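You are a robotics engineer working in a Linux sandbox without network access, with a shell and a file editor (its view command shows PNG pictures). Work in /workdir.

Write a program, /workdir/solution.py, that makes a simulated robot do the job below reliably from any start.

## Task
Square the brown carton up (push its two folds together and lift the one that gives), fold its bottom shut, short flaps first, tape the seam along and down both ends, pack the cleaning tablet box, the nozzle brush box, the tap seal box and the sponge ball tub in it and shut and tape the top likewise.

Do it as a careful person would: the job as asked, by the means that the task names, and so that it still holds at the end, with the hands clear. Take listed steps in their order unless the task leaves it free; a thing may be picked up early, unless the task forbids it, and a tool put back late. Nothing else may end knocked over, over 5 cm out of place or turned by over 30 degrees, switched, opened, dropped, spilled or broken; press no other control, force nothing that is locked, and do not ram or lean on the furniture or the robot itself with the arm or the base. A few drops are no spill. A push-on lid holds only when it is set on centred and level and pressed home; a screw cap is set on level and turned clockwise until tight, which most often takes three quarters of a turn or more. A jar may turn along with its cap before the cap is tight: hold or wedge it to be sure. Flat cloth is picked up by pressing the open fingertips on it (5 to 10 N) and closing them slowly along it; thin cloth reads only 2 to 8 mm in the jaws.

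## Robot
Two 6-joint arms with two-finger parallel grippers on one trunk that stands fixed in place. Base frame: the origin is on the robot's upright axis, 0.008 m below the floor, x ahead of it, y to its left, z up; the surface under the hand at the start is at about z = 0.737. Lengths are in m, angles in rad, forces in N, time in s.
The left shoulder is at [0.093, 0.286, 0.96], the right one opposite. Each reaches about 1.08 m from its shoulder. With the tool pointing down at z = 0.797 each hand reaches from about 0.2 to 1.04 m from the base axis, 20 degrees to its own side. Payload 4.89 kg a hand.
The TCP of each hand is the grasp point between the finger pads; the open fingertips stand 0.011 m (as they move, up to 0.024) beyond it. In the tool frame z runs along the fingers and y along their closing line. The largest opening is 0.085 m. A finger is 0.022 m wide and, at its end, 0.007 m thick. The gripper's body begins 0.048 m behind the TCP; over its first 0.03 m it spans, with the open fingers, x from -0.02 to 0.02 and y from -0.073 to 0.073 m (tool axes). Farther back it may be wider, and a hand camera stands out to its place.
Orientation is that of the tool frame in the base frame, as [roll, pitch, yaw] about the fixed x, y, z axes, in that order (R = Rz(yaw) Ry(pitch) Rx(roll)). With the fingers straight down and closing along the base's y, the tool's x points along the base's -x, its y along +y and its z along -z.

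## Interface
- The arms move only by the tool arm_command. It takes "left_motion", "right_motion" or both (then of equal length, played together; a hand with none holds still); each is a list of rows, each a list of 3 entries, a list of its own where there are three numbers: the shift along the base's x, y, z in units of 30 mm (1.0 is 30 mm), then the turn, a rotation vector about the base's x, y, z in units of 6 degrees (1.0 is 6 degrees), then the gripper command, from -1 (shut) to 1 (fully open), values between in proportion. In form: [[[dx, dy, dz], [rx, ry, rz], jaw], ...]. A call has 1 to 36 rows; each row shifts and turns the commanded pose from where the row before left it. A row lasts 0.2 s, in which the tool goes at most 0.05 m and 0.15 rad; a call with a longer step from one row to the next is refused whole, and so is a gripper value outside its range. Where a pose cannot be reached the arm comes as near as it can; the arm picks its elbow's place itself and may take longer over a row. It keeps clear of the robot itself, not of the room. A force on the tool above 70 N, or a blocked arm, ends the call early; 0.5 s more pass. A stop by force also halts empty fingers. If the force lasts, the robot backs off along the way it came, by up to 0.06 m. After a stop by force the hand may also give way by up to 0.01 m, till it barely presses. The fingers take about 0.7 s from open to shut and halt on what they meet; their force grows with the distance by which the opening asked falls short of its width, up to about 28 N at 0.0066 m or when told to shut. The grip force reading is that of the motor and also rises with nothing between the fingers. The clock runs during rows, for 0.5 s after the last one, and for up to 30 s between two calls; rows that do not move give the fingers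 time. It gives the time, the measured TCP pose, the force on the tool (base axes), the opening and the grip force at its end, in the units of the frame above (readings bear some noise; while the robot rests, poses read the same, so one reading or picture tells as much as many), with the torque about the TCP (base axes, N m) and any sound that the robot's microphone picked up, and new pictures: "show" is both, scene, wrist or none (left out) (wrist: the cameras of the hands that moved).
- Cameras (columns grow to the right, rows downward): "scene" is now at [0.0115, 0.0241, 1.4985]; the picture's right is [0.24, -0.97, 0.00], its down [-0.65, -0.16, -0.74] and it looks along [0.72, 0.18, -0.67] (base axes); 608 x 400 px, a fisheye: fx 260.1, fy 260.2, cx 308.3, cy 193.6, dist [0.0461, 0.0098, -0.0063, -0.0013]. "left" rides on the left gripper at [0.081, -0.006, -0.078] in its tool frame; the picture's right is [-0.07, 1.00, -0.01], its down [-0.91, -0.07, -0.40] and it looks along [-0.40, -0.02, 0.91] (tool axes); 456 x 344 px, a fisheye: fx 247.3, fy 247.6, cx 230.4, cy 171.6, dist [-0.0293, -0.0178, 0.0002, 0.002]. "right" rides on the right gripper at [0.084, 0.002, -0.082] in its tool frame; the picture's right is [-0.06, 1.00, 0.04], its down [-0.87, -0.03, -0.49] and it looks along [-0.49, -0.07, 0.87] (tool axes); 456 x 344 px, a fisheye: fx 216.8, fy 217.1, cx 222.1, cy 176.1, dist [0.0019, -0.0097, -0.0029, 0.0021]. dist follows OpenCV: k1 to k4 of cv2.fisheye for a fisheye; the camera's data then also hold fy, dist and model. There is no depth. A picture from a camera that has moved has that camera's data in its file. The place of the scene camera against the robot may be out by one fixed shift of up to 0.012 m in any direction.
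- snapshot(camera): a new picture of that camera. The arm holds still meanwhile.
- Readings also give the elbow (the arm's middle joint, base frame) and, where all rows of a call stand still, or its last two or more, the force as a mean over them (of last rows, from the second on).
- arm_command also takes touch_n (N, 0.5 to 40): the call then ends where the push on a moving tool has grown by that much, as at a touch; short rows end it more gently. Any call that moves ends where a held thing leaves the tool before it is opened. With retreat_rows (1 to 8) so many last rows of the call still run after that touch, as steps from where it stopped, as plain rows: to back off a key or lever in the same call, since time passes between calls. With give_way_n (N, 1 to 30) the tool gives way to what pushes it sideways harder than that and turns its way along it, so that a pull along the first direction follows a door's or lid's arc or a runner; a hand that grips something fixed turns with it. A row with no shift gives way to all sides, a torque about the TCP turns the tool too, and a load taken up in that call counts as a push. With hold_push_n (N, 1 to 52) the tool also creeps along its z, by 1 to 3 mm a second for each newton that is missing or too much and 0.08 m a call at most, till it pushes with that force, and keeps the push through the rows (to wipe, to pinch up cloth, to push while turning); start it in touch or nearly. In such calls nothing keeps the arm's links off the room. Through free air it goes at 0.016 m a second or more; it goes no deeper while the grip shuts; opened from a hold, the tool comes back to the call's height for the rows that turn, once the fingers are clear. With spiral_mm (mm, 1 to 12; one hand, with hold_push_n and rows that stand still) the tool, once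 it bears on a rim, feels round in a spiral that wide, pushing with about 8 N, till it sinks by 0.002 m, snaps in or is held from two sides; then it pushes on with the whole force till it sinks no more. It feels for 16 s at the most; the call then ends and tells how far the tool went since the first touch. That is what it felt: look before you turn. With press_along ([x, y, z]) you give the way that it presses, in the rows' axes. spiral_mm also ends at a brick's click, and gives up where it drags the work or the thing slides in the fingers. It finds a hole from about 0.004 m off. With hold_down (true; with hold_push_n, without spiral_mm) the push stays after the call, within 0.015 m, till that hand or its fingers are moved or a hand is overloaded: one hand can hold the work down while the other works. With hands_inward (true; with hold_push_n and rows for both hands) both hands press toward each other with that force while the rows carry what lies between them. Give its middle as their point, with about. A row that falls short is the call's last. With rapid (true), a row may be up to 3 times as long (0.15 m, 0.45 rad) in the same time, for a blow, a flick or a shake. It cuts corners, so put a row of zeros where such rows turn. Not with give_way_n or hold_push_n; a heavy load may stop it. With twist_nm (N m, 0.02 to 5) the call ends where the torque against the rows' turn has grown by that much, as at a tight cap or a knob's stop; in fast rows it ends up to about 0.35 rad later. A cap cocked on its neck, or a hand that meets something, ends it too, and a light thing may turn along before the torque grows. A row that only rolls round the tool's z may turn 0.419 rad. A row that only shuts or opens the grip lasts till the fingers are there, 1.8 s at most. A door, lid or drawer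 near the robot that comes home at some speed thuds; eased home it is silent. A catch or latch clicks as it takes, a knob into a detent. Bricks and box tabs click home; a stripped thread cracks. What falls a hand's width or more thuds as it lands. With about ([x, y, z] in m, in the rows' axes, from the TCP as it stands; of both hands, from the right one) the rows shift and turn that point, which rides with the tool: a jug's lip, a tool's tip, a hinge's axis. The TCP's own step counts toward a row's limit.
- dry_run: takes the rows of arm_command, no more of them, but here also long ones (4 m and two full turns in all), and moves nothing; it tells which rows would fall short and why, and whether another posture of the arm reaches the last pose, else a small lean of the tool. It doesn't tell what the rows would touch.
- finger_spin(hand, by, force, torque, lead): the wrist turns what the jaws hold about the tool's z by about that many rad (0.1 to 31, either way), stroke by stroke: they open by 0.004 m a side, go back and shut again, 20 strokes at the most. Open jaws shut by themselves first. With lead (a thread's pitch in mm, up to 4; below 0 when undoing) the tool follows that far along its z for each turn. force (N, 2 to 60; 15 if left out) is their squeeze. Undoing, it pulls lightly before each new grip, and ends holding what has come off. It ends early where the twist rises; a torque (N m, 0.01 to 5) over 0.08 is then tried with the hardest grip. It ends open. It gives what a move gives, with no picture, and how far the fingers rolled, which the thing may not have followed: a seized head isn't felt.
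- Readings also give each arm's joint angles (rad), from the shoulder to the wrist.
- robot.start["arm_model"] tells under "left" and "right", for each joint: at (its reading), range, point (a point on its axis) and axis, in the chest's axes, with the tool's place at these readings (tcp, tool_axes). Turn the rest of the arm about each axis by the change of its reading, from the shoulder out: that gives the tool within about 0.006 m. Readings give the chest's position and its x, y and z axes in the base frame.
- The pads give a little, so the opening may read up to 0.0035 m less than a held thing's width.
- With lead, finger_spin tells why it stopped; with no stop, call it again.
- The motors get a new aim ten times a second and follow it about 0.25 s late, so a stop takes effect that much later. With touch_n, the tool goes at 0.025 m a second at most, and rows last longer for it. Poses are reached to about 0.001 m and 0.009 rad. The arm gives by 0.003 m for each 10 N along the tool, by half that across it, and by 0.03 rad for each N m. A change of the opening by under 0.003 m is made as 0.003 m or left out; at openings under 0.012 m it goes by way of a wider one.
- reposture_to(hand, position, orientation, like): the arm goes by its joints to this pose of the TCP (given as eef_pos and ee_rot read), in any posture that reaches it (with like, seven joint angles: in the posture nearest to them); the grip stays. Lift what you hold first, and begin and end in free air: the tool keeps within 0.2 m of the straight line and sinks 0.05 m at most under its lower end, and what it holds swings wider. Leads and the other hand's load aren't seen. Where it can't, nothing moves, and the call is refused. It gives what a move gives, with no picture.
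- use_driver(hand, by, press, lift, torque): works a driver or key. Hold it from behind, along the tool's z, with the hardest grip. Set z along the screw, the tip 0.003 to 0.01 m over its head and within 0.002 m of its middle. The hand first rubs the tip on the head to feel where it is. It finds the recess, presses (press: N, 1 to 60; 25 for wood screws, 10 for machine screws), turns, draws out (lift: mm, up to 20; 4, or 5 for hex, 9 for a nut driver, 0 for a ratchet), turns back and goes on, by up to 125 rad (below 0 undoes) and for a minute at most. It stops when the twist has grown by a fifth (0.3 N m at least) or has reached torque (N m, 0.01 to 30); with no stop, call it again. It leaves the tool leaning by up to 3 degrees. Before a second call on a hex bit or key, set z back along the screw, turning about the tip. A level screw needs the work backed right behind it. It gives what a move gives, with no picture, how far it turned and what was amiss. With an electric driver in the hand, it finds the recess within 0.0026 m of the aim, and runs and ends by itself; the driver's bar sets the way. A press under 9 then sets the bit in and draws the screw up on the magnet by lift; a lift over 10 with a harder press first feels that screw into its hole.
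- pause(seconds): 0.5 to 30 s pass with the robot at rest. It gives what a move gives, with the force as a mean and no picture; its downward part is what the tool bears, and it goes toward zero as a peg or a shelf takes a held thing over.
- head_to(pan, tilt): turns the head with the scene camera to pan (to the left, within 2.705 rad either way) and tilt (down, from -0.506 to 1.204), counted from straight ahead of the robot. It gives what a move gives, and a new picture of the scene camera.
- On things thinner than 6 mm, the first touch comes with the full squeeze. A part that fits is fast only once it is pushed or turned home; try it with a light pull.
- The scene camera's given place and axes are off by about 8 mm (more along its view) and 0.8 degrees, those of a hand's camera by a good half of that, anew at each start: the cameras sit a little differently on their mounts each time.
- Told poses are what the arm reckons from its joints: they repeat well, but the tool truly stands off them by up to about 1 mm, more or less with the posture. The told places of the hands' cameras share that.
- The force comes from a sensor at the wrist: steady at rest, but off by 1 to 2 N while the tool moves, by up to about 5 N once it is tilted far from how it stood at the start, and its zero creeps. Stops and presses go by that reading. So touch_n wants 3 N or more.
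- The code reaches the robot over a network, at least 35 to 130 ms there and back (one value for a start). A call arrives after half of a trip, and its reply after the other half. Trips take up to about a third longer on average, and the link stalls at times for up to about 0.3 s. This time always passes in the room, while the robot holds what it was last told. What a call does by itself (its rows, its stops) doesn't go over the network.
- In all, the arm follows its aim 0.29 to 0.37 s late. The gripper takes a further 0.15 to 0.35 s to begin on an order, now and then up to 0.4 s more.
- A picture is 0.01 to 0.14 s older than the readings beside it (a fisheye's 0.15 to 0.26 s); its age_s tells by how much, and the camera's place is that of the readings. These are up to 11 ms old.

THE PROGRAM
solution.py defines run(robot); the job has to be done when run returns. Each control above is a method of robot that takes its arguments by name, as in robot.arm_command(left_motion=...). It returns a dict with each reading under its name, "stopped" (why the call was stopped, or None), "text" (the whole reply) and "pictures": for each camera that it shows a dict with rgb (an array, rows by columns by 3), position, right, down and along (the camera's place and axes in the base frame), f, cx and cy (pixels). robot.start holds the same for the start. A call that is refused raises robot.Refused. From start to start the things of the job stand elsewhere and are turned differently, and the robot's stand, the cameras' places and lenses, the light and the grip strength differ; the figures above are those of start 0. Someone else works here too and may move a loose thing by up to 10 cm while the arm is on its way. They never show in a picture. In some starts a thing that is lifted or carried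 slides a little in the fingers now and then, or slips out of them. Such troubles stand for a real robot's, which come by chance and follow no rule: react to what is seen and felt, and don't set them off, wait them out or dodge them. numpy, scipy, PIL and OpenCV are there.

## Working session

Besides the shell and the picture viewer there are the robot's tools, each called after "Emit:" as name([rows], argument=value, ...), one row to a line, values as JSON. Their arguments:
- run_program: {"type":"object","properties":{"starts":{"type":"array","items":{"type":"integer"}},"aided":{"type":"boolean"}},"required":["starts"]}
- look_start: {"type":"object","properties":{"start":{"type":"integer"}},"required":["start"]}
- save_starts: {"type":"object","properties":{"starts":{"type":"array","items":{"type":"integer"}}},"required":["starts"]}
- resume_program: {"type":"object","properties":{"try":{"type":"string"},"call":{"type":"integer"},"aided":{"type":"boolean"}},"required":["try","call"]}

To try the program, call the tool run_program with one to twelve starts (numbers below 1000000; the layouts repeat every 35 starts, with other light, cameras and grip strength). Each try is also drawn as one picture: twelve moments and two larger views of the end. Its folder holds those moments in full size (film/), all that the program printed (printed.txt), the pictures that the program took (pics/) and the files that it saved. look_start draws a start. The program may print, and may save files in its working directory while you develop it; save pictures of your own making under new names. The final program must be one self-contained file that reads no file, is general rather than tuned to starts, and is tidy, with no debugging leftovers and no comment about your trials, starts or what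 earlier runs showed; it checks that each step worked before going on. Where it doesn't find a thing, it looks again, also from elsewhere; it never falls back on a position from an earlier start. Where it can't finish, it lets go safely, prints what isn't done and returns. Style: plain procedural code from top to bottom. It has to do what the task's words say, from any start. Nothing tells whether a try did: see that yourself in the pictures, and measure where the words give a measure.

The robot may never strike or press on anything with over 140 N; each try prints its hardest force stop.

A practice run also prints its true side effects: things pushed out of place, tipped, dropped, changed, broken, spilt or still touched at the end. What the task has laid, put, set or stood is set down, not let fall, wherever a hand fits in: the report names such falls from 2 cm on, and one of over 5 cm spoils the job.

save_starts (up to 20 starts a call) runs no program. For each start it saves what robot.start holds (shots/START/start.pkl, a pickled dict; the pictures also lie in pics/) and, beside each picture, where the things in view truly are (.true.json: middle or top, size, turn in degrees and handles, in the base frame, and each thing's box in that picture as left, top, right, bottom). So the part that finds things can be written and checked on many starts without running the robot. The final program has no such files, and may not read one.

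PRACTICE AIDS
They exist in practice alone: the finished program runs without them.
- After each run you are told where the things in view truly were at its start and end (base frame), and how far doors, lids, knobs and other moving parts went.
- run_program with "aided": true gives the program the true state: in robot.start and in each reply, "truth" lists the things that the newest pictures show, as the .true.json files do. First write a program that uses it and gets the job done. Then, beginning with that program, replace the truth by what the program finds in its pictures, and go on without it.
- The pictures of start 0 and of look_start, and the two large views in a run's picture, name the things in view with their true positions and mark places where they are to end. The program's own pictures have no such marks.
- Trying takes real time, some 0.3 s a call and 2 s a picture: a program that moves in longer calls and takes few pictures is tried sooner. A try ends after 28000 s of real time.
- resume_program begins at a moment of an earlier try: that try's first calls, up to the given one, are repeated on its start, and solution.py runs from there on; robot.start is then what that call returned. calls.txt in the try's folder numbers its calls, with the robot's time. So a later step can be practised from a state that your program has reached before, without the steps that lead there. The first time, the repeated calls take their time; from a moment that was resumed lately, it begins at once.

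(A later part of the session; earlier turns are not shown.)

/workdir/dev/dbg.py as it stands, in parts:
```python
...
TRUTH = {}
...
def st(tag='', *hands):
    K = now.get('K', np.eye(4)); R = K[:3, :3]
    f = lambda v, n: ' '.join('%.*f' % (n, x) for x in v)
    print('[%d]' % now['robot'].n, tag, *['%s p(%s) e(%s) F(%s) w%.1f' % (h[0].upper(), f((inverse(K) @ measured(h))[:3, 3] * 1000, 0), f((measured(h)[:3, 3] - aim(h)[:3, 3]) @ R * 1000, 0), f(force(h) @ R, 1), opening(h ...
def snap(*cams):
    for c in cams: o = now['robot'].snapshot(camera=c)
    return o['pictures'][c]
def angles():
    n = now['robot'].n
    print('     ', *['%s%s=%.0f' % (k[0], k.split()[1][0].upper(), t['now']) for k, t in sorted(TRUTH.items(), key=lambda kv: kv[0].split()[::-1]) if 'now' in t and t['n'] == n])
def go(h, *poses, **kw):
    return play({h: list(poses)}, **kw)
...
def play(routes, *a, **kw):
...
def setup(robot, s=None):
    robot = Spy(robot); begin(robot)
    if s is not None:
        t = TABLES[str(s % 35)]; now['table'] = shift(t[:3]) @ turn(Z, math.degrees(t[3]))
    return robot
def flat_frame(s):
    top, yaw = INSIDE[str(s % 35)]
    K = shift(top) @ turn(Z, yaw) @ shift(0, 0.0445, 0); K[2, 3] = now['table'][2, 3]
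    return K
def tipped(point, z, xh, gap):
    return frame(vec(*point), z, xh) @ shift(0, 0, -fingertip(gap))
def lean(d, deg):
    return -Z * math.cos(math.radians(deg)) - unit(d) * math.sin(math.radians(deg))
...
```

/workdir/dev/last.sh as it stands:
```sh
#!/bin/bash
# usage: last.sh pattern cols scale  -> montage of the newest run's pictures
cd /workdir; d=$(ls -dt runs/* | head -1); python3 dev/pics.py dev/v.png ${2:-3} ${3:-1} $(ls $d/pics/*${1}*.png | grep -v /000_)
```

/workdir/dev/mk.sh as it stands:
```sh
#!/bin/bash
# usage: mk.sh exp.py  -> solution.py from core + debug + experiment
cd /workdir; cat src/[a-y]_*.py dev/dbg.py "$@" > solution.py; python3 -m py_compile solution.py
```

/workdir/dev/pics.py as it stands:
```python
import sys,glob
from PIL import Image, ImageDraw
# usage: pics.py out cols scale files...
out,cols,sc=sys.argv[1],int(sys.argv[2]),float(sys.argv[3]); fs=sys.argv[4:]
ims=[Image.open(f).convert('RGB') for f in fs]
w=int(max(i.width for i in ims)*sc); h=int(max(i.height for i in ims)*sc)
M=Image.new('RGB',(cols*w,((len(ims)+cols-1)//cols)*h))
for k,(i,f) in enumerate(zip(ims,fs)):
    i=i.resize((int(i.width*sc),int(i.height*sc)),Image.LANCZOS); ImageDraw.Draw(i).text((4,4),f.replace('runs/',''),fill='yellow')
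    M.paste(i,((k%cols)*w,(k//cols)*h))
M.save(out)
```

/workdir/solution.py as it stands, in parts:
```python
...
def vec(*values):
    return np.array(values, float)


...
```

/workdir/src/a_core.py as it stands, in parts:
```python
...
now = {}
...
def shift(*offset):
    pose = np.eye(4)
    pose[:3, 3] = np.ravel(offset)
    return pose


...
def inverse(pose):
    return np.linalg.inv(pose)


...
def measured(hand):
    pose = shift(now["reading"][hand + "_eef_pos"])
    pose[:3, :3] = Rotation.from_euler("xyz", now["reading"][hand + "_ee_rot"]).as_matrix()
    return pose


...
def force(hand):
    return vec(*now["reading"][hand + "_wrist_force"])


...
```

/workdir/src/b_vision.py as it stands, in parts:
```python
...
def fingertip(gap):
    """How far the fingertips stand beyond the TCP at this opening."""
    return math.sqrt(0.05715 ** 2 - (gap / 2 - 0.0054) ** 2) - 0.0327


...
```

Emit:
run_program(starts=[14], aided=true)

```text
start 14: the program ran to its end; ended at 36 s after 27 calls; force stops 1, the hardest at 77 N; side effects: the hand isn't clear of parcel; picture: runs/009_start14/film.png
truly, at the start (base frame, m): cleaning tablet box middle [0.859, 0.186, 0.756], turned 164.0 degrees; brown carton inside top [0.676, 0.048, 0.818], turned -142.0 degrees; nozzle brush box middle [0.987, 0.055, 0.753], turned 105.0 degrees; tap seal box middle [0.96, 0.221, 0.753], turned 127.0 degrees; sponge ball tub middle [1.029, 0.15, 0.758], turned 45.0 degrees; brown carton back wall middle [0.586, -0.08, 0.75], turned to 178.0 degrees (shut 90.0, open 0.0); brown carton back top flap middle [0.64, -0.15, 0.75], turned to 0.0 degrees (shut 90.0, open 0.0); brown carton back bottom flap middle [0.531, -0.01, 0.75], turned to 0.0 degrees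 (shut 90.0, open 0.0); brown carton left bottom flap middle [0.679, 0.101, 0.748], turned to 0.0 degrees (shut 90.0, open 0.0); brown carton front bottom flap middle [0.649, 0.082, 0.741], turned to 0.0 degrees (shut 90.0, open 0.0); red tape gun middle [0.501, -0.317, 0.769], turned -1.0 degrees; brown carton left wall middle [0.731, 0.034, 0.748], turned to 2.0 degrees (shut 90.0, open 0.0); brown carton front top flap middle [0.758, -0.058, 0.741], turned to 0.0 degrees (shut 90.0, open 0.0); brown carton left top flap middle [0.784, -0.033, 0.748], turned to 0.0 degrees (shut 90.0, open 0.0)
truly, at the end (base frame, m): brown carton middle [0.722, 0.028, 0.741], turned -141.0 degrees; cleaning tablet box middle [0.859, 0.186, 0.756], turned 164.0 degrees; brown carton inside top [0.694, 0.063, 0.818], turned -141.0 degrees; nozzle brush box middle [0.987, 0.055, 0.753], turned 105.0 degrees; tap seal box middle [0.96, 0.221, 0.753], turned 127.0 degrees; brown carton left wall middle [0.756, 0.055, 0.778], turned to 25.8 degrees (shut 90.0, open 0.0); brown carton left bottom flap middle [0.703, 0.122, 0.778], turned to 0.0 degrees (shut 90.0, open 0.0); brown carton left top flap middle [0.809, -0.011, 0.778], turned to 0.0 degrees (shut 90.0, open 0.0); brown carton back wall middle [0.617, -0.056, 0.811], turned to 154.2 degrees (shut 90.0, open 0.0); brown carton right bottom flap middle [0.53, -0.018, 0.774], turned to -0.0 degrees (shut 90.0, open 0.0); brown carton back bottom flap middle [0.562, 0.013, 0.811], turned to 0.0 degrees (shut 90.0, open 0.0); brown carton front bottom flap middle [0.667, 0.097, 0.741], turned to 0.0 degrees (shut 90.0, open 0.0); brown carton front top flap middle [0.778, -0.041, 0.741], turned to 0.0 degrees (shut 90.0, open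 0.0); brown carton back top flap middle [0.673, -0.126, 0.811], turned to 0.0 degrees (shut 90.0, open 0.0); red tape gun middle [0.501, -0.317, 0.769], turned -1.0 degrees; carton leaflet middle [0.986, -0.298, 0.872], turned -130.0 degrees
truly, parts that move: brown carton back wall turns from 90 (shut) to 0 (open) degrees: 178 at the start, 102 to 178 on the way, 154.2 at the end; brown carton back top flap turns from 90 (shut) to 0 (open) degrees: 0 at the start, 0 to 0 on the way, 0 at the end; brown carton back bottom flap turns from 90 (shut) to 0 (open) degrees: 0 at the start, 0 to 0 on the way, 0 at the end; brown carton left bottom flap turns from 90 (shut) to 0 (open) degrees: 0 at the start, 0 to 0 on the way, 0 at the end; brown carton front bottom flap turns from 90 (shut) to 0 (open) degrees: 0 at the start, 0 to 0 on the way, 0 at the end; brown carton left wall turns from 90 (shut) to 0 (open) degrees: 2 at the start, 2 to 78 on the way, 25.8 at the end; brown carton front top flap turns from 90 (shut) to 0 (open) degrees: 0 at the start, 0 to 0 on the way, 0 at the end; brown carton left top flap turns from 90 (shut) to 0 (open) degrees: 0 at the start, 0 to 0 on the way, 0 at the end
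-1) F(20.7 -0.0 1.1) w50.5
      bB=0 fB=0 lB=0 bT=0 fT=0 lT=0 bW=178 lW=2
[8] 4 L p(-125 -1 23) e(-11 -1 1) F(-24.7 0.6 -2.7) w50.5 R p(265 -1 55) e(9 -1 -2) F(25.2 0.4 1.9) w50.5
      bB=0 fB=0 lB=0 bT=0 fT=0 lT=0 bW=178 lW=2
[9] 5 L p(-125 -2 24) e(-13 -2 2) F(-30.0 0.7 -3.2) w50.5 R p(265 -0 55) e(11 -0 -2) F(30.2 -0.2 2.5) w50.5
      bB=0 fB=0 lB=0 bT=0 fT=0 lT=0 bW=178 lW=2
[10] 6 L p(-126 -2 24) e(-16 -2 2) F(-35.4 0.9 -3.5) w50.5 R p(264 -0 54) e(12 -0 -2) F(35.5 0.0 2.7) w50.5
      bB=0 fB=0 lB=0 bT=0 fT=0 lT=0 bW=178 lW=2
[11] 7 L p(-126 -2 24) e(-18 -2 2) F(-40.6 0.9 -4.5) w50.5 R p(264 -0 54) e(14 -0 -2) F(41.1 -0.2 3.3) w50.5
      bB=0 fB=0 lB=0 bT=0 fT=-0 lT=0 bW=178 lW=2
[12] 8 L p(-126 -3 24) e(-20 -3 2) F(-45.9 0.6 -4.6) w50.5 R p(264 -1 53) e(15 -1 -3) F(46.5 -0.1 3.8) w50.5
      bB=0 fB=0 lB=0 bT=0 fT=-0 lT=0 bW=178 lW=2
[13] 9 L p(-126 -3 25) e(-22 -3 3) F(-52.2 0.1 -4.8) w50.5 R p(263 -0 54) e(17 -0 -3) F(52.3 0.6 3.7) w50.5
      bB=0 fB=0 lB=0 bT=0 fT=-0 lT=0 bW=178 lW=2
[17] 25 L p(-128 -2 23) e(-8 -2 1) F(-18.2 0.8 -2.9) w50.5 R p(259 0 81) e(6 0 -1) F(19.4 0.2 2.6) w50.5
      bB=0 fB=0 lB=0 bT=0 fT=-0 lT=0 bW=178 lW=2
[18] 45 L p(-139 -3 23) e(-19 -3 1) F(-45.0 1.0 -7.6) w50.5 R p(236 -0 126) e(14 -0 2) F(47.2 -0.5 12.8) w51.3
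      bB=0 fB=-0 lB=0 bT=0 fT=-0 lT=0 bW=178 lW=2
  [19] STOP stopped in row 7 (right hand): the force on the tool passed its limit at 77 N (the readings are from after the stop); the commanded pose is now the measured one
[19] 65 L p(-146 -4 24) e(-26 -4 2) F(-1.2 0.2 0.9) w50.5 R p(222 1 144) e(0 0 0) F(3.6 0.0 0.2) w49.7
      bB=0 fB=-0 lB=0 bT=0 fT=-0 lT=0 bW=178 lW=2
[20] 80 L p(-153 -5 25) e(-33 -5 3) F(-21.5 3.2 1.5) w50.5 R p(144 -1 165) e(5 -1 1) F(21.2 -1.6 10.4) w48.9
      bB=0 fB=0 lB=0 bT=0 fT=0 lT=0 bW=111 lW=69
[21] 90 L p(-161 -9 26) e(-41 -9 4) F(-45.9 4.0 -1.8) w50.5 R p(122 -1 172) e(10 -1 6) F(40.7 -1.7 24.0) w49.7
      bB=0 fB=0 lB=0 bT=0 fT=0 lT=0 bW=102 lW=78
[25] 80 L p(-152 -6 25) e(-32 -6 3) F(-20.3 0.0 2.8) w50.5 R p(143 -1 166) e(5 -1 2) F(20.5 -0.5 10.0) w48.9
      bB=0 fB=0 lB=0 rB=-0 bT=0 fT=0 lT=0 rT=-0 bW=110 lW=70 rW=70
[26] 65 L p(-146 -4 23) e(-26 -4 1) F(-0.9 -0.0 0.4) w50.5 R p(177 -0 152) e(-0 -0 -1) F(0.3 -0.5 0.1) w51.3
      bB=0 fB=0 lB=0 rB=-0 bT=0 fT=0 lT=0 rT=-0 bW=123 lW=57 rW=57
[27] 45 L p(-146 -4 23) e(-26 -4 1) F(-0.2 0.4 0.0) w50.5 R p(221 -0 123) e(-1 -0 -1) F(-0.2 0.3 0.3) w51.3
      bB=0 fB=0 lB=0 rB=-0 bT=0 fT=0 lT=0 rT=-0 bW=154 lW=26 rW=26
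```

```bash
cd /workdir; dev/last.sh; head -c 1500 $(ls -dt runs/* | head -1)/printed.txt
```

```text
[1] down L p(-128 0 23) e(0 0 1) F(-0.1 0.2 0.3) w50.5 R p(280 -0 23) e(-2 -0 1) F(0.2 0.4 1.1) w50.5
stopped in row 1 (right hand): the force on the tool changed by as much as was asked; the commanded pose now lies on the row's line, as far along as the tool got
[3] touch L p(-124 -0 23) e(-2 -0 1) F(-1.5 -0.2 -0.2) w50.5 R p(270 -1 22) e(0 0 0) F(0.9 1.2 0.9) w50.5
e -0.004547006176295332
[4] 0 L p(-125 -0 23) e(-3 -0 1) F(-4.5 0.9 -0.6) w50.5 R p(267 0 56) e(2 0 -1) F(4.4 0.3 0.1) w50.5
      bB=0 fB=0 lB=0 bT=0 fT=0 lT=0 bW=178 lW=2
[5] 1 L p(-125 -0 23) e(-5 -0 1) F(-9.2 0.6 -0.7) w50.5 R p(266 0 56) e(4 0 -0) F(9.4 0.2 0.4) w50.5
      bB=0 fB=0 lB=0 bT=0 fT=0 lT=0 bW=178 lW=2
[6] 2 L p(-125 -1 23) e(-7 -1 1) F(-15.8 0.6 -1.8) w50.5 R p(266 0 56) e(5 0 -0) F(15.4 0.1 0.9) w50.5
      bB=0 fB=0 lB=0 bT=0 fT=0 lT=0 bW=178 lW=2
[7] 3 L p(-126 -1 23) e(-10 -1 1) F(-20.1 0.4 -2.2) w50.5 R p(265 0 56) e(7 0 -1) F(20.7 -0.0 1.1) w50.5
      bB=0 fB=0 lB=0 bT=0 fT=0 lT=0 bW=178 lW=2
[8] 4 L p(-125 -1 23) e(-11 -1 1) F(-24.7 0.6 -2.7) w50.5 R p(265 -1 55) e(9 -1 -2) F(25.2 0.4 1.9) w50.5
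      bB=0 fB=0 lB=0 bT=0 fT=0 lT=0 bW=178 lW=2
[9] 5 L p(-125 -2 24) e(-13 -2 2) F(-30.0 0.7 -3.2) w50.5 R p(265 -0 55) e(11 -0 -2) F(30.2 -0.2 2.5) w50.5
      bB=0 fB=0 lB=0 bT=0 fT=0 lT=0 bW=178 lW=2
[10] 6 L p(-126 -2 24) e(-16 -2 2) F(-35.4 0.9 -3.5) w50.5 R p(264 -0 54) e(12 -0 -2) F(35.5 0.0 2.7) w50.5
      bB=0 fB=0 lB=0 bT=0 fT=0 lT=0 bW=178 lW=2
[11] 7 L p(-126 -2 24) e(-18 -2 2) F(-
```

View /workdir/dev/v.png

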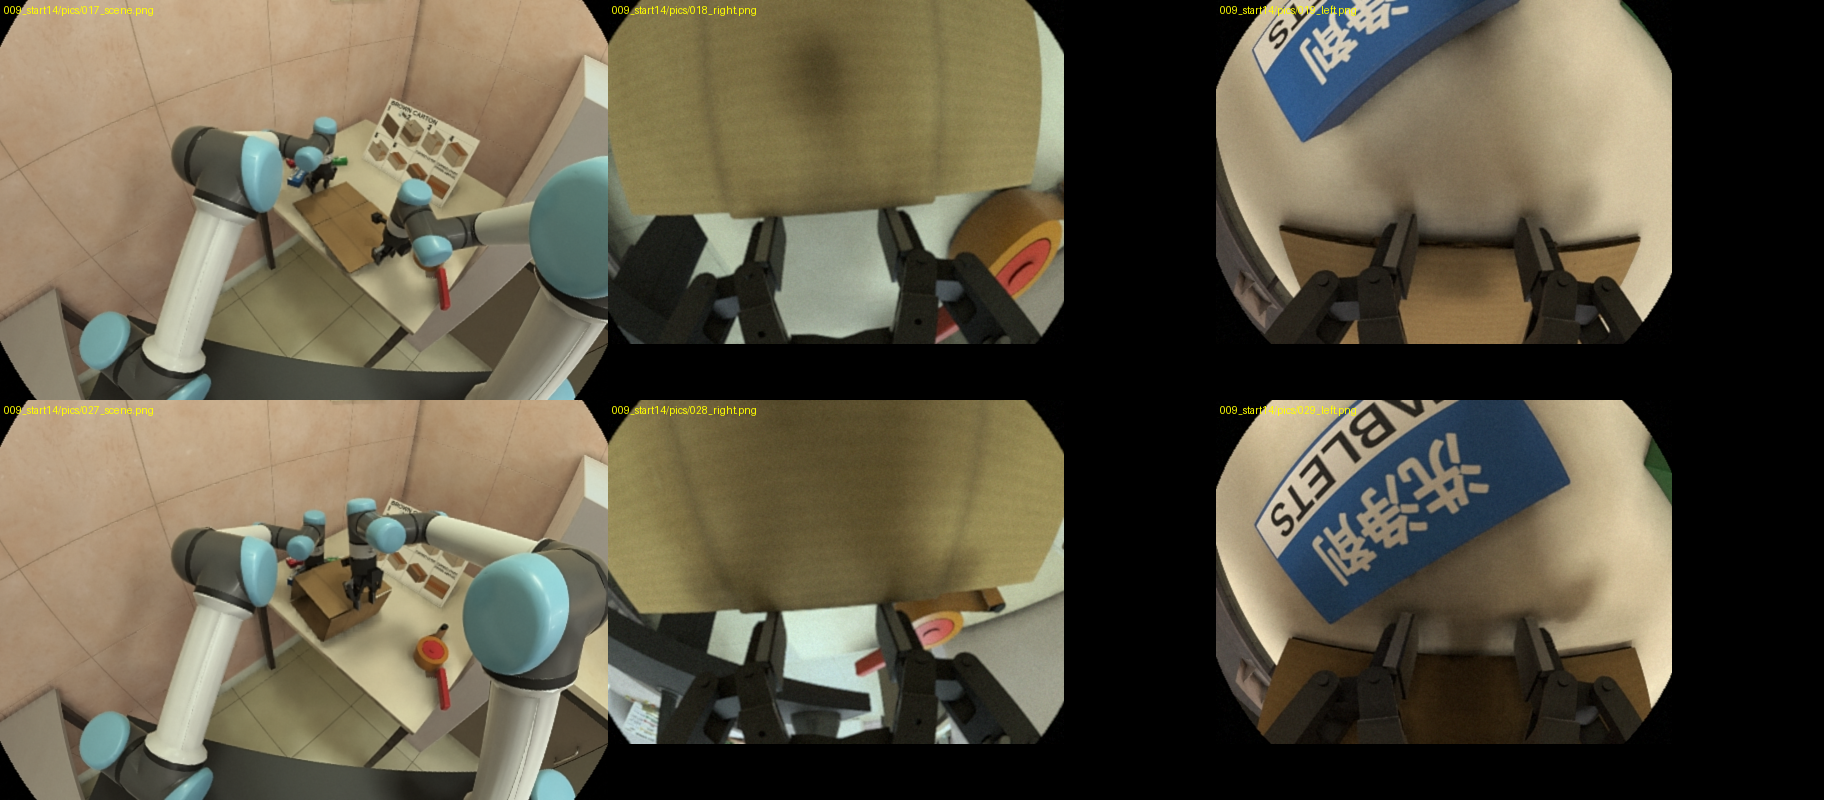

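```bash
cd /workdir; cat > dev/e1.py <<'E'
def run(robot):
    s = 14
    robot = setup(robot, s); K = now['K'] = flat_frame(s)
    now['gap'].update(left=0.05, right=0.05)
    dz = dict(left=0, right=0)
    # inner tip edge at (x, z), leaning outward by ln
    def L(x, z, ln): return K @ tipped([-0.11 + x, 0, z + dz['left']], lean(-X, ln), -X, 0.05) @ shift(0.011, 0, 0)
    def R(x, z, ln): return K @ tipped([0.26 - x, 0, z + dz['right']], lean(X, ln), -X, 0.05) @ shift(-0.011, 0, 0)
    play({'left': [L(-.008, .1, 0), L(-.008, .005, 0)], 'right': [R(-.008, .1, 0), R(-.008, .005, 0)]})
    for h, f in (('left', L), ('right', R)):
        for z in (0.001, 0, -0.001, -0.002, -0.004):
            go(h, f(-.008, z, 0), speed=0.01)
            print(h, z, '%.1f' % (1000 * (inverse(K) @ measured(h) @ shift(0, 0, fingertip(.05)))[2, 3]), force(h)[2], end=' | ')
        go(h, f(-.008, 0.005, 0)); print()
    for lz, ll, rz, rl in [(.001, 0, .001, 0), (.0015, 4, .001, -5), (.003, 6, .009, 10)]:
        play({'left': [L(-.004, lz, ll)], 'right': [R(-.004, rz, rl)]}, speed=0.03)
        print((lz, ll, rz, rl), end=' ')
        for k, up in [(2, 0), (5, 0), (8, 2), (11, 4), (14, 6), (17, 8), (20, 10), (20, 20)]:
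            play({'left': [L(k * .001, lz, ll)], 'right': [R(k * .001, rz + up * .001, rl)]}, speed=0.02)
            print('%.0fN %.1f' % (np.linalg.norm(force('right')), TRUTH['left wall']['now']), end=' | ')
            if TRUTH['left wall']['now'] > 5: break
        print()
        play({'left': [L(.003, lz, ll), L(.003, lz, ll), L(-.004, lz, ll)], 'right': [R(.003, rz + up * .001, rl), R(.003, rz, rl), R(-.004, rz, rl)]}, speed=0.02); angles()
E
dev/mk.sh dev/e1.py
```

```text
(no output)
```

Emit:
run_program(starts=[14], aided=true)

```text
start 14: the program ran to its end; ended at 49 s after 41 calls; force stops 0; side effects: the hand isn't clear of parcel; picture: runs/010_start14/film.png
truly, at the start (base frame, m): cleaning tablet box middle [0.859, 0.186, 0.756], turned 164.0 degrees; brown carton inside top [0.676, 0.048, 0.818], turned -142.0 degrees; nozzle brush box middle [0.987, 0.055, 0.753], turned 105.0 degrees; tap seal box middle [0.96, 0.221, 0.753], turned 127.0 degrees; sponge ball tub middle [1.029, 0.15, 0.758], turned 45.0 degrees; brown carton back wall middle [0.586, -0.08, 0.75], turned to 178.0 degrees (shut 90.0, open 0.0); brown carton back top flap middle [0.64, -0.15, 0.75], turned to 0.0 degrees (shut 90.0, open 0.0); brown carton back bottom flap middle [0.531, -0.01, 0.75], turned to 0.0 degrees (shut 90.0, open 0.0); brown carton left bottom flap middle [0.679, 0.101, 0.748], turned to 0.0 degrees (shut 90.0, open 0.0); brown carton front bottom flap middle [0.649, 0.082, 0.741], turned to 0.0 degrees (shut 90.0, open 0.0); red tape gun middle [0.501, -0.317, 0.769], turned -1.0 degrees; brown carton left wall middle [0.731, 0.034, 0.748], turned to 2.0 degrees (shut 90.0, open 0.0); brown carton front top flap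 middle [0.758, -0.058, 0.741], turned to 0.0 degrees (shut 90.0, open 0.0); brown carton left top flap middle [0.784, -0.033, 0.748], turned to 0.0 degrees (shut 90.0, open 0.0)
truly, at the end (base frame, m): cleaning tablet box middle [0.859, 0.186, 0.756], turned 164.0 degrees; brown carton inside top [0.676, 0.048, 0.818], turned -142.0 degrees; nozzle brush box middle [0.987, 0.055, 0.753], turned 105.0 degrees; tap seal box middle [0.96, 0.221, 0.753], turned 127.0 degrees; sponge ball tub middle [1.029, 0.15, 0.758], turned 45.0 degrees; brown carton left wall middle [0.731, 0.034, 0.748], turned to 2.0 degrees (shut 90.0, open 0.0); brown carton left bottom flap middle [0.679, 0.101, 0.748], turned to 0.0 degrees (shut 90.0, open 0.0); brown carton left top flap middle [0.783, -0.032, 0.748], turned to 0.0 degrees (shut 90.0, open 0.0); brown carton back wall middle [0.585, -0.08, 0.75], turned to 178.0 degrees (shut 90.0, open 0.0); brown carton front bottom flap middle [0.649, 0.083, 0.741], turned to 0.0 degrees (shut 90.0, open 0.0); brown carton back bottom flap middle [0.531, -0.01, 0.75], turned to 0.0 degrees (shut 90.0, open 0.0); brown carton back top flap middle [0.64, -0.15, 0.75], turned to 0.0 degrees (shut 90.0, open 0.0); brown carton front top flap middle [0.758, -0.057, 0.741], turned to 0.1 degrees (shut 90.0, open 0.0); red tape gun middle [0.501, -0.317, 0.769], turned -1.0 degrees; carton leaflet middle [0.986, -0.298, 0.872], turned -130.0 degrees
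truly, parts that move: brown carton back wall turns from 90 (shut) to 0 (open) degrees: 178 at the start, 171.3 to 178 on the way, 178 at the end; brown carton back top flap turns from 90 (shut) to 0 (open) degrees: 0 at the start, 0 to 0 on the way, 0 at the end; brown carton back bottom flap turns from 90 (shut) to 0 (open) degrees: 0 at the start, 0 to 0 on the way, 0 at the end; brown carton left bottom flap turns from 90 (shut) to 0 (open) degrees: 0 at the start, 0 to 0 on the way, 0 at the end; brown carton front bottom flap turns from 90 (shut) to 0 (open) degrees: 0 at the start, 0 to 0 on the way, 0 at the end; brown carton left wall turns from 90 (shut) to 0 (open) degrees: 2 at the start, 2 to 8.7 on the way, 2 at the end; brown carton front top flap turns from 90 (shut) to 0 (open) degrees: 0 at the start, 0 to 0.1 on the way, 0.1 at the end; brown carton left top flap turns from 90 (shut) to 0 (open) degrees: 0 at the start, 0 to 0 on the way, 0 at the end
left 0.001 0.5 0.1 | left 0 -0.5 0.4 | left -0.001 -0.6 2.4 | left -0.002 -0.7 4.5 | left -0.004 -0.8 8.3 | 
right 0.001 1.6 0.9 | right 0 0.6 0.6 | right -0.001 -0.5 0.8 | right -0.002 -1.0 2.2 | right -0.004 -1.0 6.2 | 
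(0.001, 0, 0.001, 0) 9N 2.0 | 17N 2.0 | 23N 2.0 | 31N 2.4 | 39N 3.1 | 46N 3.9 | 53N 4.5 | 52N 8.7 | 
      bB=0 fB=0 lB=0 bT=0 fT=0 lT=0 bW=178 lW=2
(0.0015, 4, 0.001, -5) 7N 2.0 | 14N 2.0 | 23N 2.4 | 30N 2.9 | 39N 3.8 | 46N 4.4 | 53N 5.1 | 
      bB=0 fB=0 lB=0 bT=0 fT=0 lT=0 bW=178 lW=2
(0.003, 6, 0.009, 10) 7N 2.0 | 15N 2.0 | 22N 2.3 | 29N 3.0 | 36N 4.1 | 43N 4.7 | 52N 5.1 | 
      bB=0 fB=0 lB=0 bT=0 fT=0 lT=0 bW=178 lW=2
```

```bash
cd /workdir
cat > dev/e1.py <<'E'
def run(robot):
    s = 1
    robot = setup(robot, s); K = now['K'] = flat_frame(s)
    now['gap'].update(left=0.05, right=0.05)
    def L(x, z=0.001, ln=2): return K @ tipped([-0.11 + x, 0, z + .001], lean(-X, ln), -X, 0.05) @ shift(0.011, 0, 0)
    def R(th, push=0, up=0):
        ln = -2 - max(0, th - 30) * 0.45
        c = vec(0.11 + 0.15 * math.cos(math.radians(th)) + 0.0035 * math.sin(math.radians(th)), 0, 0.0035 + up + 0.15 * math.sin(math.radians(th)))
        return K @ tipped(c, lean(X, ln), -X, 0.05) @ shift(-0.011 + push, 0, min(0.018, 0.007 + th * 0.0002))
    play({'left': [L(-.005, .1), L(-.005)], 'right': [R(2, -.005, .1), R(2, -.005)]})
    play({'left': [L(.014)], 'right': [R(2, .014)]}, speed=0.02); st('push')
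    play({'left': [L(.014), L(.002)], 'right': [R(8, .014), R(20, .002)]}, speed=0.02); st('lift'); angles()
    def arc(a, b): go('right', *[R(t, 0.001) for t in np.linspace(a, b, 7)[1:]], speed=0.06); robot.pause(seconds=.5); st(b); angles()
    arc(20, 45); arc(45, 68)
    go('left', L(-.03, .01), L(-.03, .06)); angles()
    now['gap']['left'] = 0.03
    P = lambda y, z: K @ tipped([-0.06, y, z], lean(-Y, 50), Y, 0.03) @ shift(0.011, 0, 0)
    go('left', K @ shift(-.02, -.2, .06) @ inverse(K) @ L(0), P(-.18, .03), P(-.11, .01), P(-.11, -.003)); st('press'); angles(); snap('scene', 'left')
    arc(68, 90); arc(90, 60); arc(60, 110); arc(110, 90); arc(90, 70); arc(70, 135); snap('scene'); arc(135, 110); arc(110, 90); arc(90, 70); snap('scene')
E
dev/mk.sh dev/e1.py
```

```text
(no output)
```

Emit:
run_program(starts=[1], aided=true)

```text
start 1: the program ran to its end; ended at 52 s after 31 calls; force stops 0; side effects: none; picture: runs/011_start1/film.png
truly, at the start (base frame, m): cleaning tablet box middle [0.728, 0.252, 0.749], turned -67.0 degrees; brown carton inside top [0.545, 0.128, 0.81], turned -125.0 degrees; nozzle brush box middle [0.864, 0.159, 0.745], turned -128.0 degrees; tap seal box middle [0.842, 0.269, 0.745], turned 155.0 degrees; sponge ball tub middle [0.777, 0.316, 0.75], turned 3.0 degrees; brown carton back top flap middle [0.57, -0.071, 0.743], turned to 0.0 degrees (shut 90.0, open 0.0); brown carton back wall middle [0.496, -0.02, 0.743], turned to 178.0 degrees (shut 90.0, open 0.0); brown carton back bottom flap middle [0.423, 0.03, 0.743], turned to 0.0 degrees (shut 90.0, open 0.0); red tape gun middle [0.412, -0.263, 0.761], turned 18.0 degrees; brown carton front top flap middle [0.655, 0.053, 0.734],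 turned to 0.0 degrees (shut 90.0, open 0.0); brown carton left top flap middle [0.671, 0.084, 0.74], turned to 0.0 degrees (shut 90.0, open 0.0); brown carton left wall middle [0.602, 0.132, 0.74], turned to 2.0 degrees (shut 90.0, open 0.0); brown carton front bottom flap middle [0.508, 0.153, 0.734], turned to 0.0 degrees (shut 90.0, open 0.0); brown carton left bottom flap middle [0.532, 0.18, 0.74], turned to 0.0 degrees (shut 90.0, open 0.0)
truly, at the end (base frame, m): brown carton middle [0.607, 0.136, 0.734], turned -125.0 degrees; cleaning tablet box middle [0.728, 0.252, 0.749], turned -67.0 degrees; brown carton inside top [0.57, 0.162, 0.81], turned -125.0 degrees; nozzle brush box middle [0.864, 0.159, 0.745], turned -128.0 degrees; tap seal box middle [0.842, 0.269, 0.745], turned 155.0 degrees; sponge ball tub middle [0.777, 0.316, 0.75], turned 3.0 degrees; brown carton left bottom flap middle [0.561, 0.219, 0.765], turned to -0.0 degrees (shut 90.0, open 0.0); brown carton back wall middle [0.527, 0.022, 0.793], turned to 158.3 degrees (shut 90.0, open 0.0); brown carton front bottom flap middle [0.534, 0.187, 0.734], turned to -0.0 degrees (shut 90.0, open 0.0); brown carton back bottom flap middle [0.454, 0.073, 0.793], turned to 0.0 degrees (shut 90.0, open 0.0); brown carton right bottom flap middle [0.434, 0.037, 0.762], turned to -0.0 degrees (shut 90.0, open 0.0); brown carton back top flap middle [0.6, -0.029, 0.793], turned to 0.0 degrees (shut 90.0, open 0.0); brown carton left wall middle [0.63, 0.17, 0.765], turned to 21.7 degrees (shut 90.0, open 0.0); red tape gun middle [0.412, -0.263, 0.761], turned 18.0 degrees; brown carton left top flap middle [0.7, 0.121, 0.765], turned to -0.0 degrees (shut 90.0, open 0.0)
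truly, parts that move: brown carton back top flap turns from 90 (shut) to 0 (open) degrees: 0 at the start, 0 to 0 on the way, 0 at the end; brown carton back wall turns from 90 (shut) to 0 (open) degrees: 178 at the start, 111.4 to 178 on the way, 158.3 at the end; brown carton back bottom flap turns from 90 (shut) to 0 (open) degrees: 0 at the start, 0 to 0 on the way, 0 at the end; brown carton front top flap turns from 90 (shut) to 0 (open) degrees: 0 at the start, 0 to 0 on the way, 0 at the end; brown carton left top flap turns from 90 (shut) to 0 (open) degrees: 0 at the start, 0 to 0 on the way, -0 at the end; brown carton left wall turns from 90 (shut) to 0 (open) degrees: 2 at the start, 2 to 68.6 on the way, 21.7 at the end; brown carton front bottom flap turns from 90 (shut) to 0 (open) degrees: 0 at the start, 0 to 0 on the way, -0 at the end; brown carton left bottom flap turns from 90 (shut) to 0 (open) degrees: 0 at the start, 0 to 0 on the way, -0 at the end
lW=16
[5] 45 L p(-124 0 23) e(-4 0 0) F(-9.2 -0.2 -1.5) w50.3 R p(232 -1 118) e(4 -1 2) F(10.2 0.7 6.5) w50.3
      bB=0 fB=0 lB=0 bT=0 fT=0 lT=0 bW=138 lW=42
[7] 68 L p(-122 1 22) e(-2 1 -0) F(-3.0 -0.0 -1.4) w50.3 R p(180 -1 149) e(2 -1 1) F(3.3 0.6 3.9) w50.3
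      bB=0 fB=0 lB=0 bT=0 fT=0 lT=0 bW=111 lW=69
      bB=0 fB=-0 lB=-0 bT=0 fT=0 lT=-0 bW=158 lW=22
  [9] model: ['left lim -0.004']
  [9] ['left hand out of reach, approached as far as the arm can: row 14 (row 14: joint 6 at its end (1 is at the shoulder); short by 0.003 m and 0.07 rad)']
[9] press L p(-99 -194 67) e(-39 -73 46) F(0.7 0.6 0.3) w30.4 R p(179 -1 149) e(1 -1 0) F(-0.1 0.4 0.2) w50.3
      bB=0 fB=-0 lB=-0 bT=0 fT=0 lT=-0 bW=158 lW=22
[13] 90 L p(-99 -195 67) e(-39 -74 46) F(0.5 0.6 -0.1) w30.4 R p(122 -1 161) e(1 -1 0) F(-0.5 1.1 -0.3) w50.3
      bB=0 fB=-0 lB=-0 rB=-0 bT=0 fT=0 lT=-0 bW=158 lW=22
[15] 60 L p(-99 -195 67) e(-39 -74 46) F(0.4 0.9 0.4) w30.4 R p(198 -1 139) e(1 -1 0) F(-1.2 0.5 0.4) w50.3
      bB=0 fB=-0 lB=-0 rB=-0 bT=0 fT=0 lT=-0 bW=158 lW=22
[17] 110 L p(-99 -194 67) e(-39 -73 46) F(0.5 0.9 0.0) w30.4 R p(69 -0 153) e(1 -0 -0) F(-0.7 1.1 -0.3) w50.3
      bB=0 fB=-0 lB=-0 rB=-0 bT=0 fT=0 lT=-0 bW=158 lW=22
[19] 90 L p(-99 -195 67) e(-39 -74 46) F(0.7 0.9 0.2) w30.4 R p(122 -1 161) e(1 -1 0) F(-1.0 0.7 0.0) w50.3
      bB=0 fB=-0 lB=-0 rB=-0 bT=0 fT=0 lT=-0 bW=158 lW=22
[21] 70 L p(-99 -195 67) e(-39 -74 46) F(0.5 0.9 0.5) w30.4 R p(174 -0 151) e(1 -0 0) F(-0.8 0.6 0.2) w50.3
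      bB=0 fB=-0 lB=-0 rB=-0 bT=0 fT=0 lT=-0 bW=158 lW=22
  [22] model: ['right reach -0.024', 'right lim -0.004']
  [22] ['right hand out of reach, approached as far as the arm can: row 17 (row 17: joint 3 at its end (1 is at the shoulder); short by 0.008 m and 0.017 rad)']
[23] 135 L p(-99 -195 67) e(-39 -74 46) F(0.5 0.6 0.4) w30.4 R p(25 -1 129) e(15 -1 10) F(-1.0 0.7 0.4) w50.3
      bB=0 fB=-0 lB=-0 rB=-0 bT=0 fT=0 lT=-0 bW=158 lW=22
  [25] model: ['right reach -0.010', 'right lim -0.004']
[26] 110 L p(-99 -195 67) e(-39 -73 46) F(0.7 0.6 0.5) w30.4 R p(83 -2 163) e(14 -2 10) F(-1.5 0.7 -0.3) w50.3
      bB=0 fB=-0 lB=-0 rB=-0 bT=0 fT=0 lT=-0 bW=158 lW=22
[28] 90 L p(-99 -195 67) e(-39 -74 46) F(0.8 0.4 0.3) w30.4 R p(136 -0 171) e(15 -0 10) F(-0.6 0.3 0.4) w50.3
      bB=0 fB=-0 lB=-0 rB=-0 bT=0 fT=0 lT=-0 bW=158 lW=22
[30] 70 L p(-99 -194 67) e(-39 -73 46) F(0.4 0.6 0.2) w30.4 R p(188 -1 160) e(15 -1 10) F(-0.4 0.4 -0.3) w50.3
      bB=0 fB=-0 lB=-0 rB=-0 bT=0 fT=0 lT=-0 bW=158 lW=22
```

```bash
cd /workdir; dev/last.sh "" 2 1
```

```text
(no output)
```

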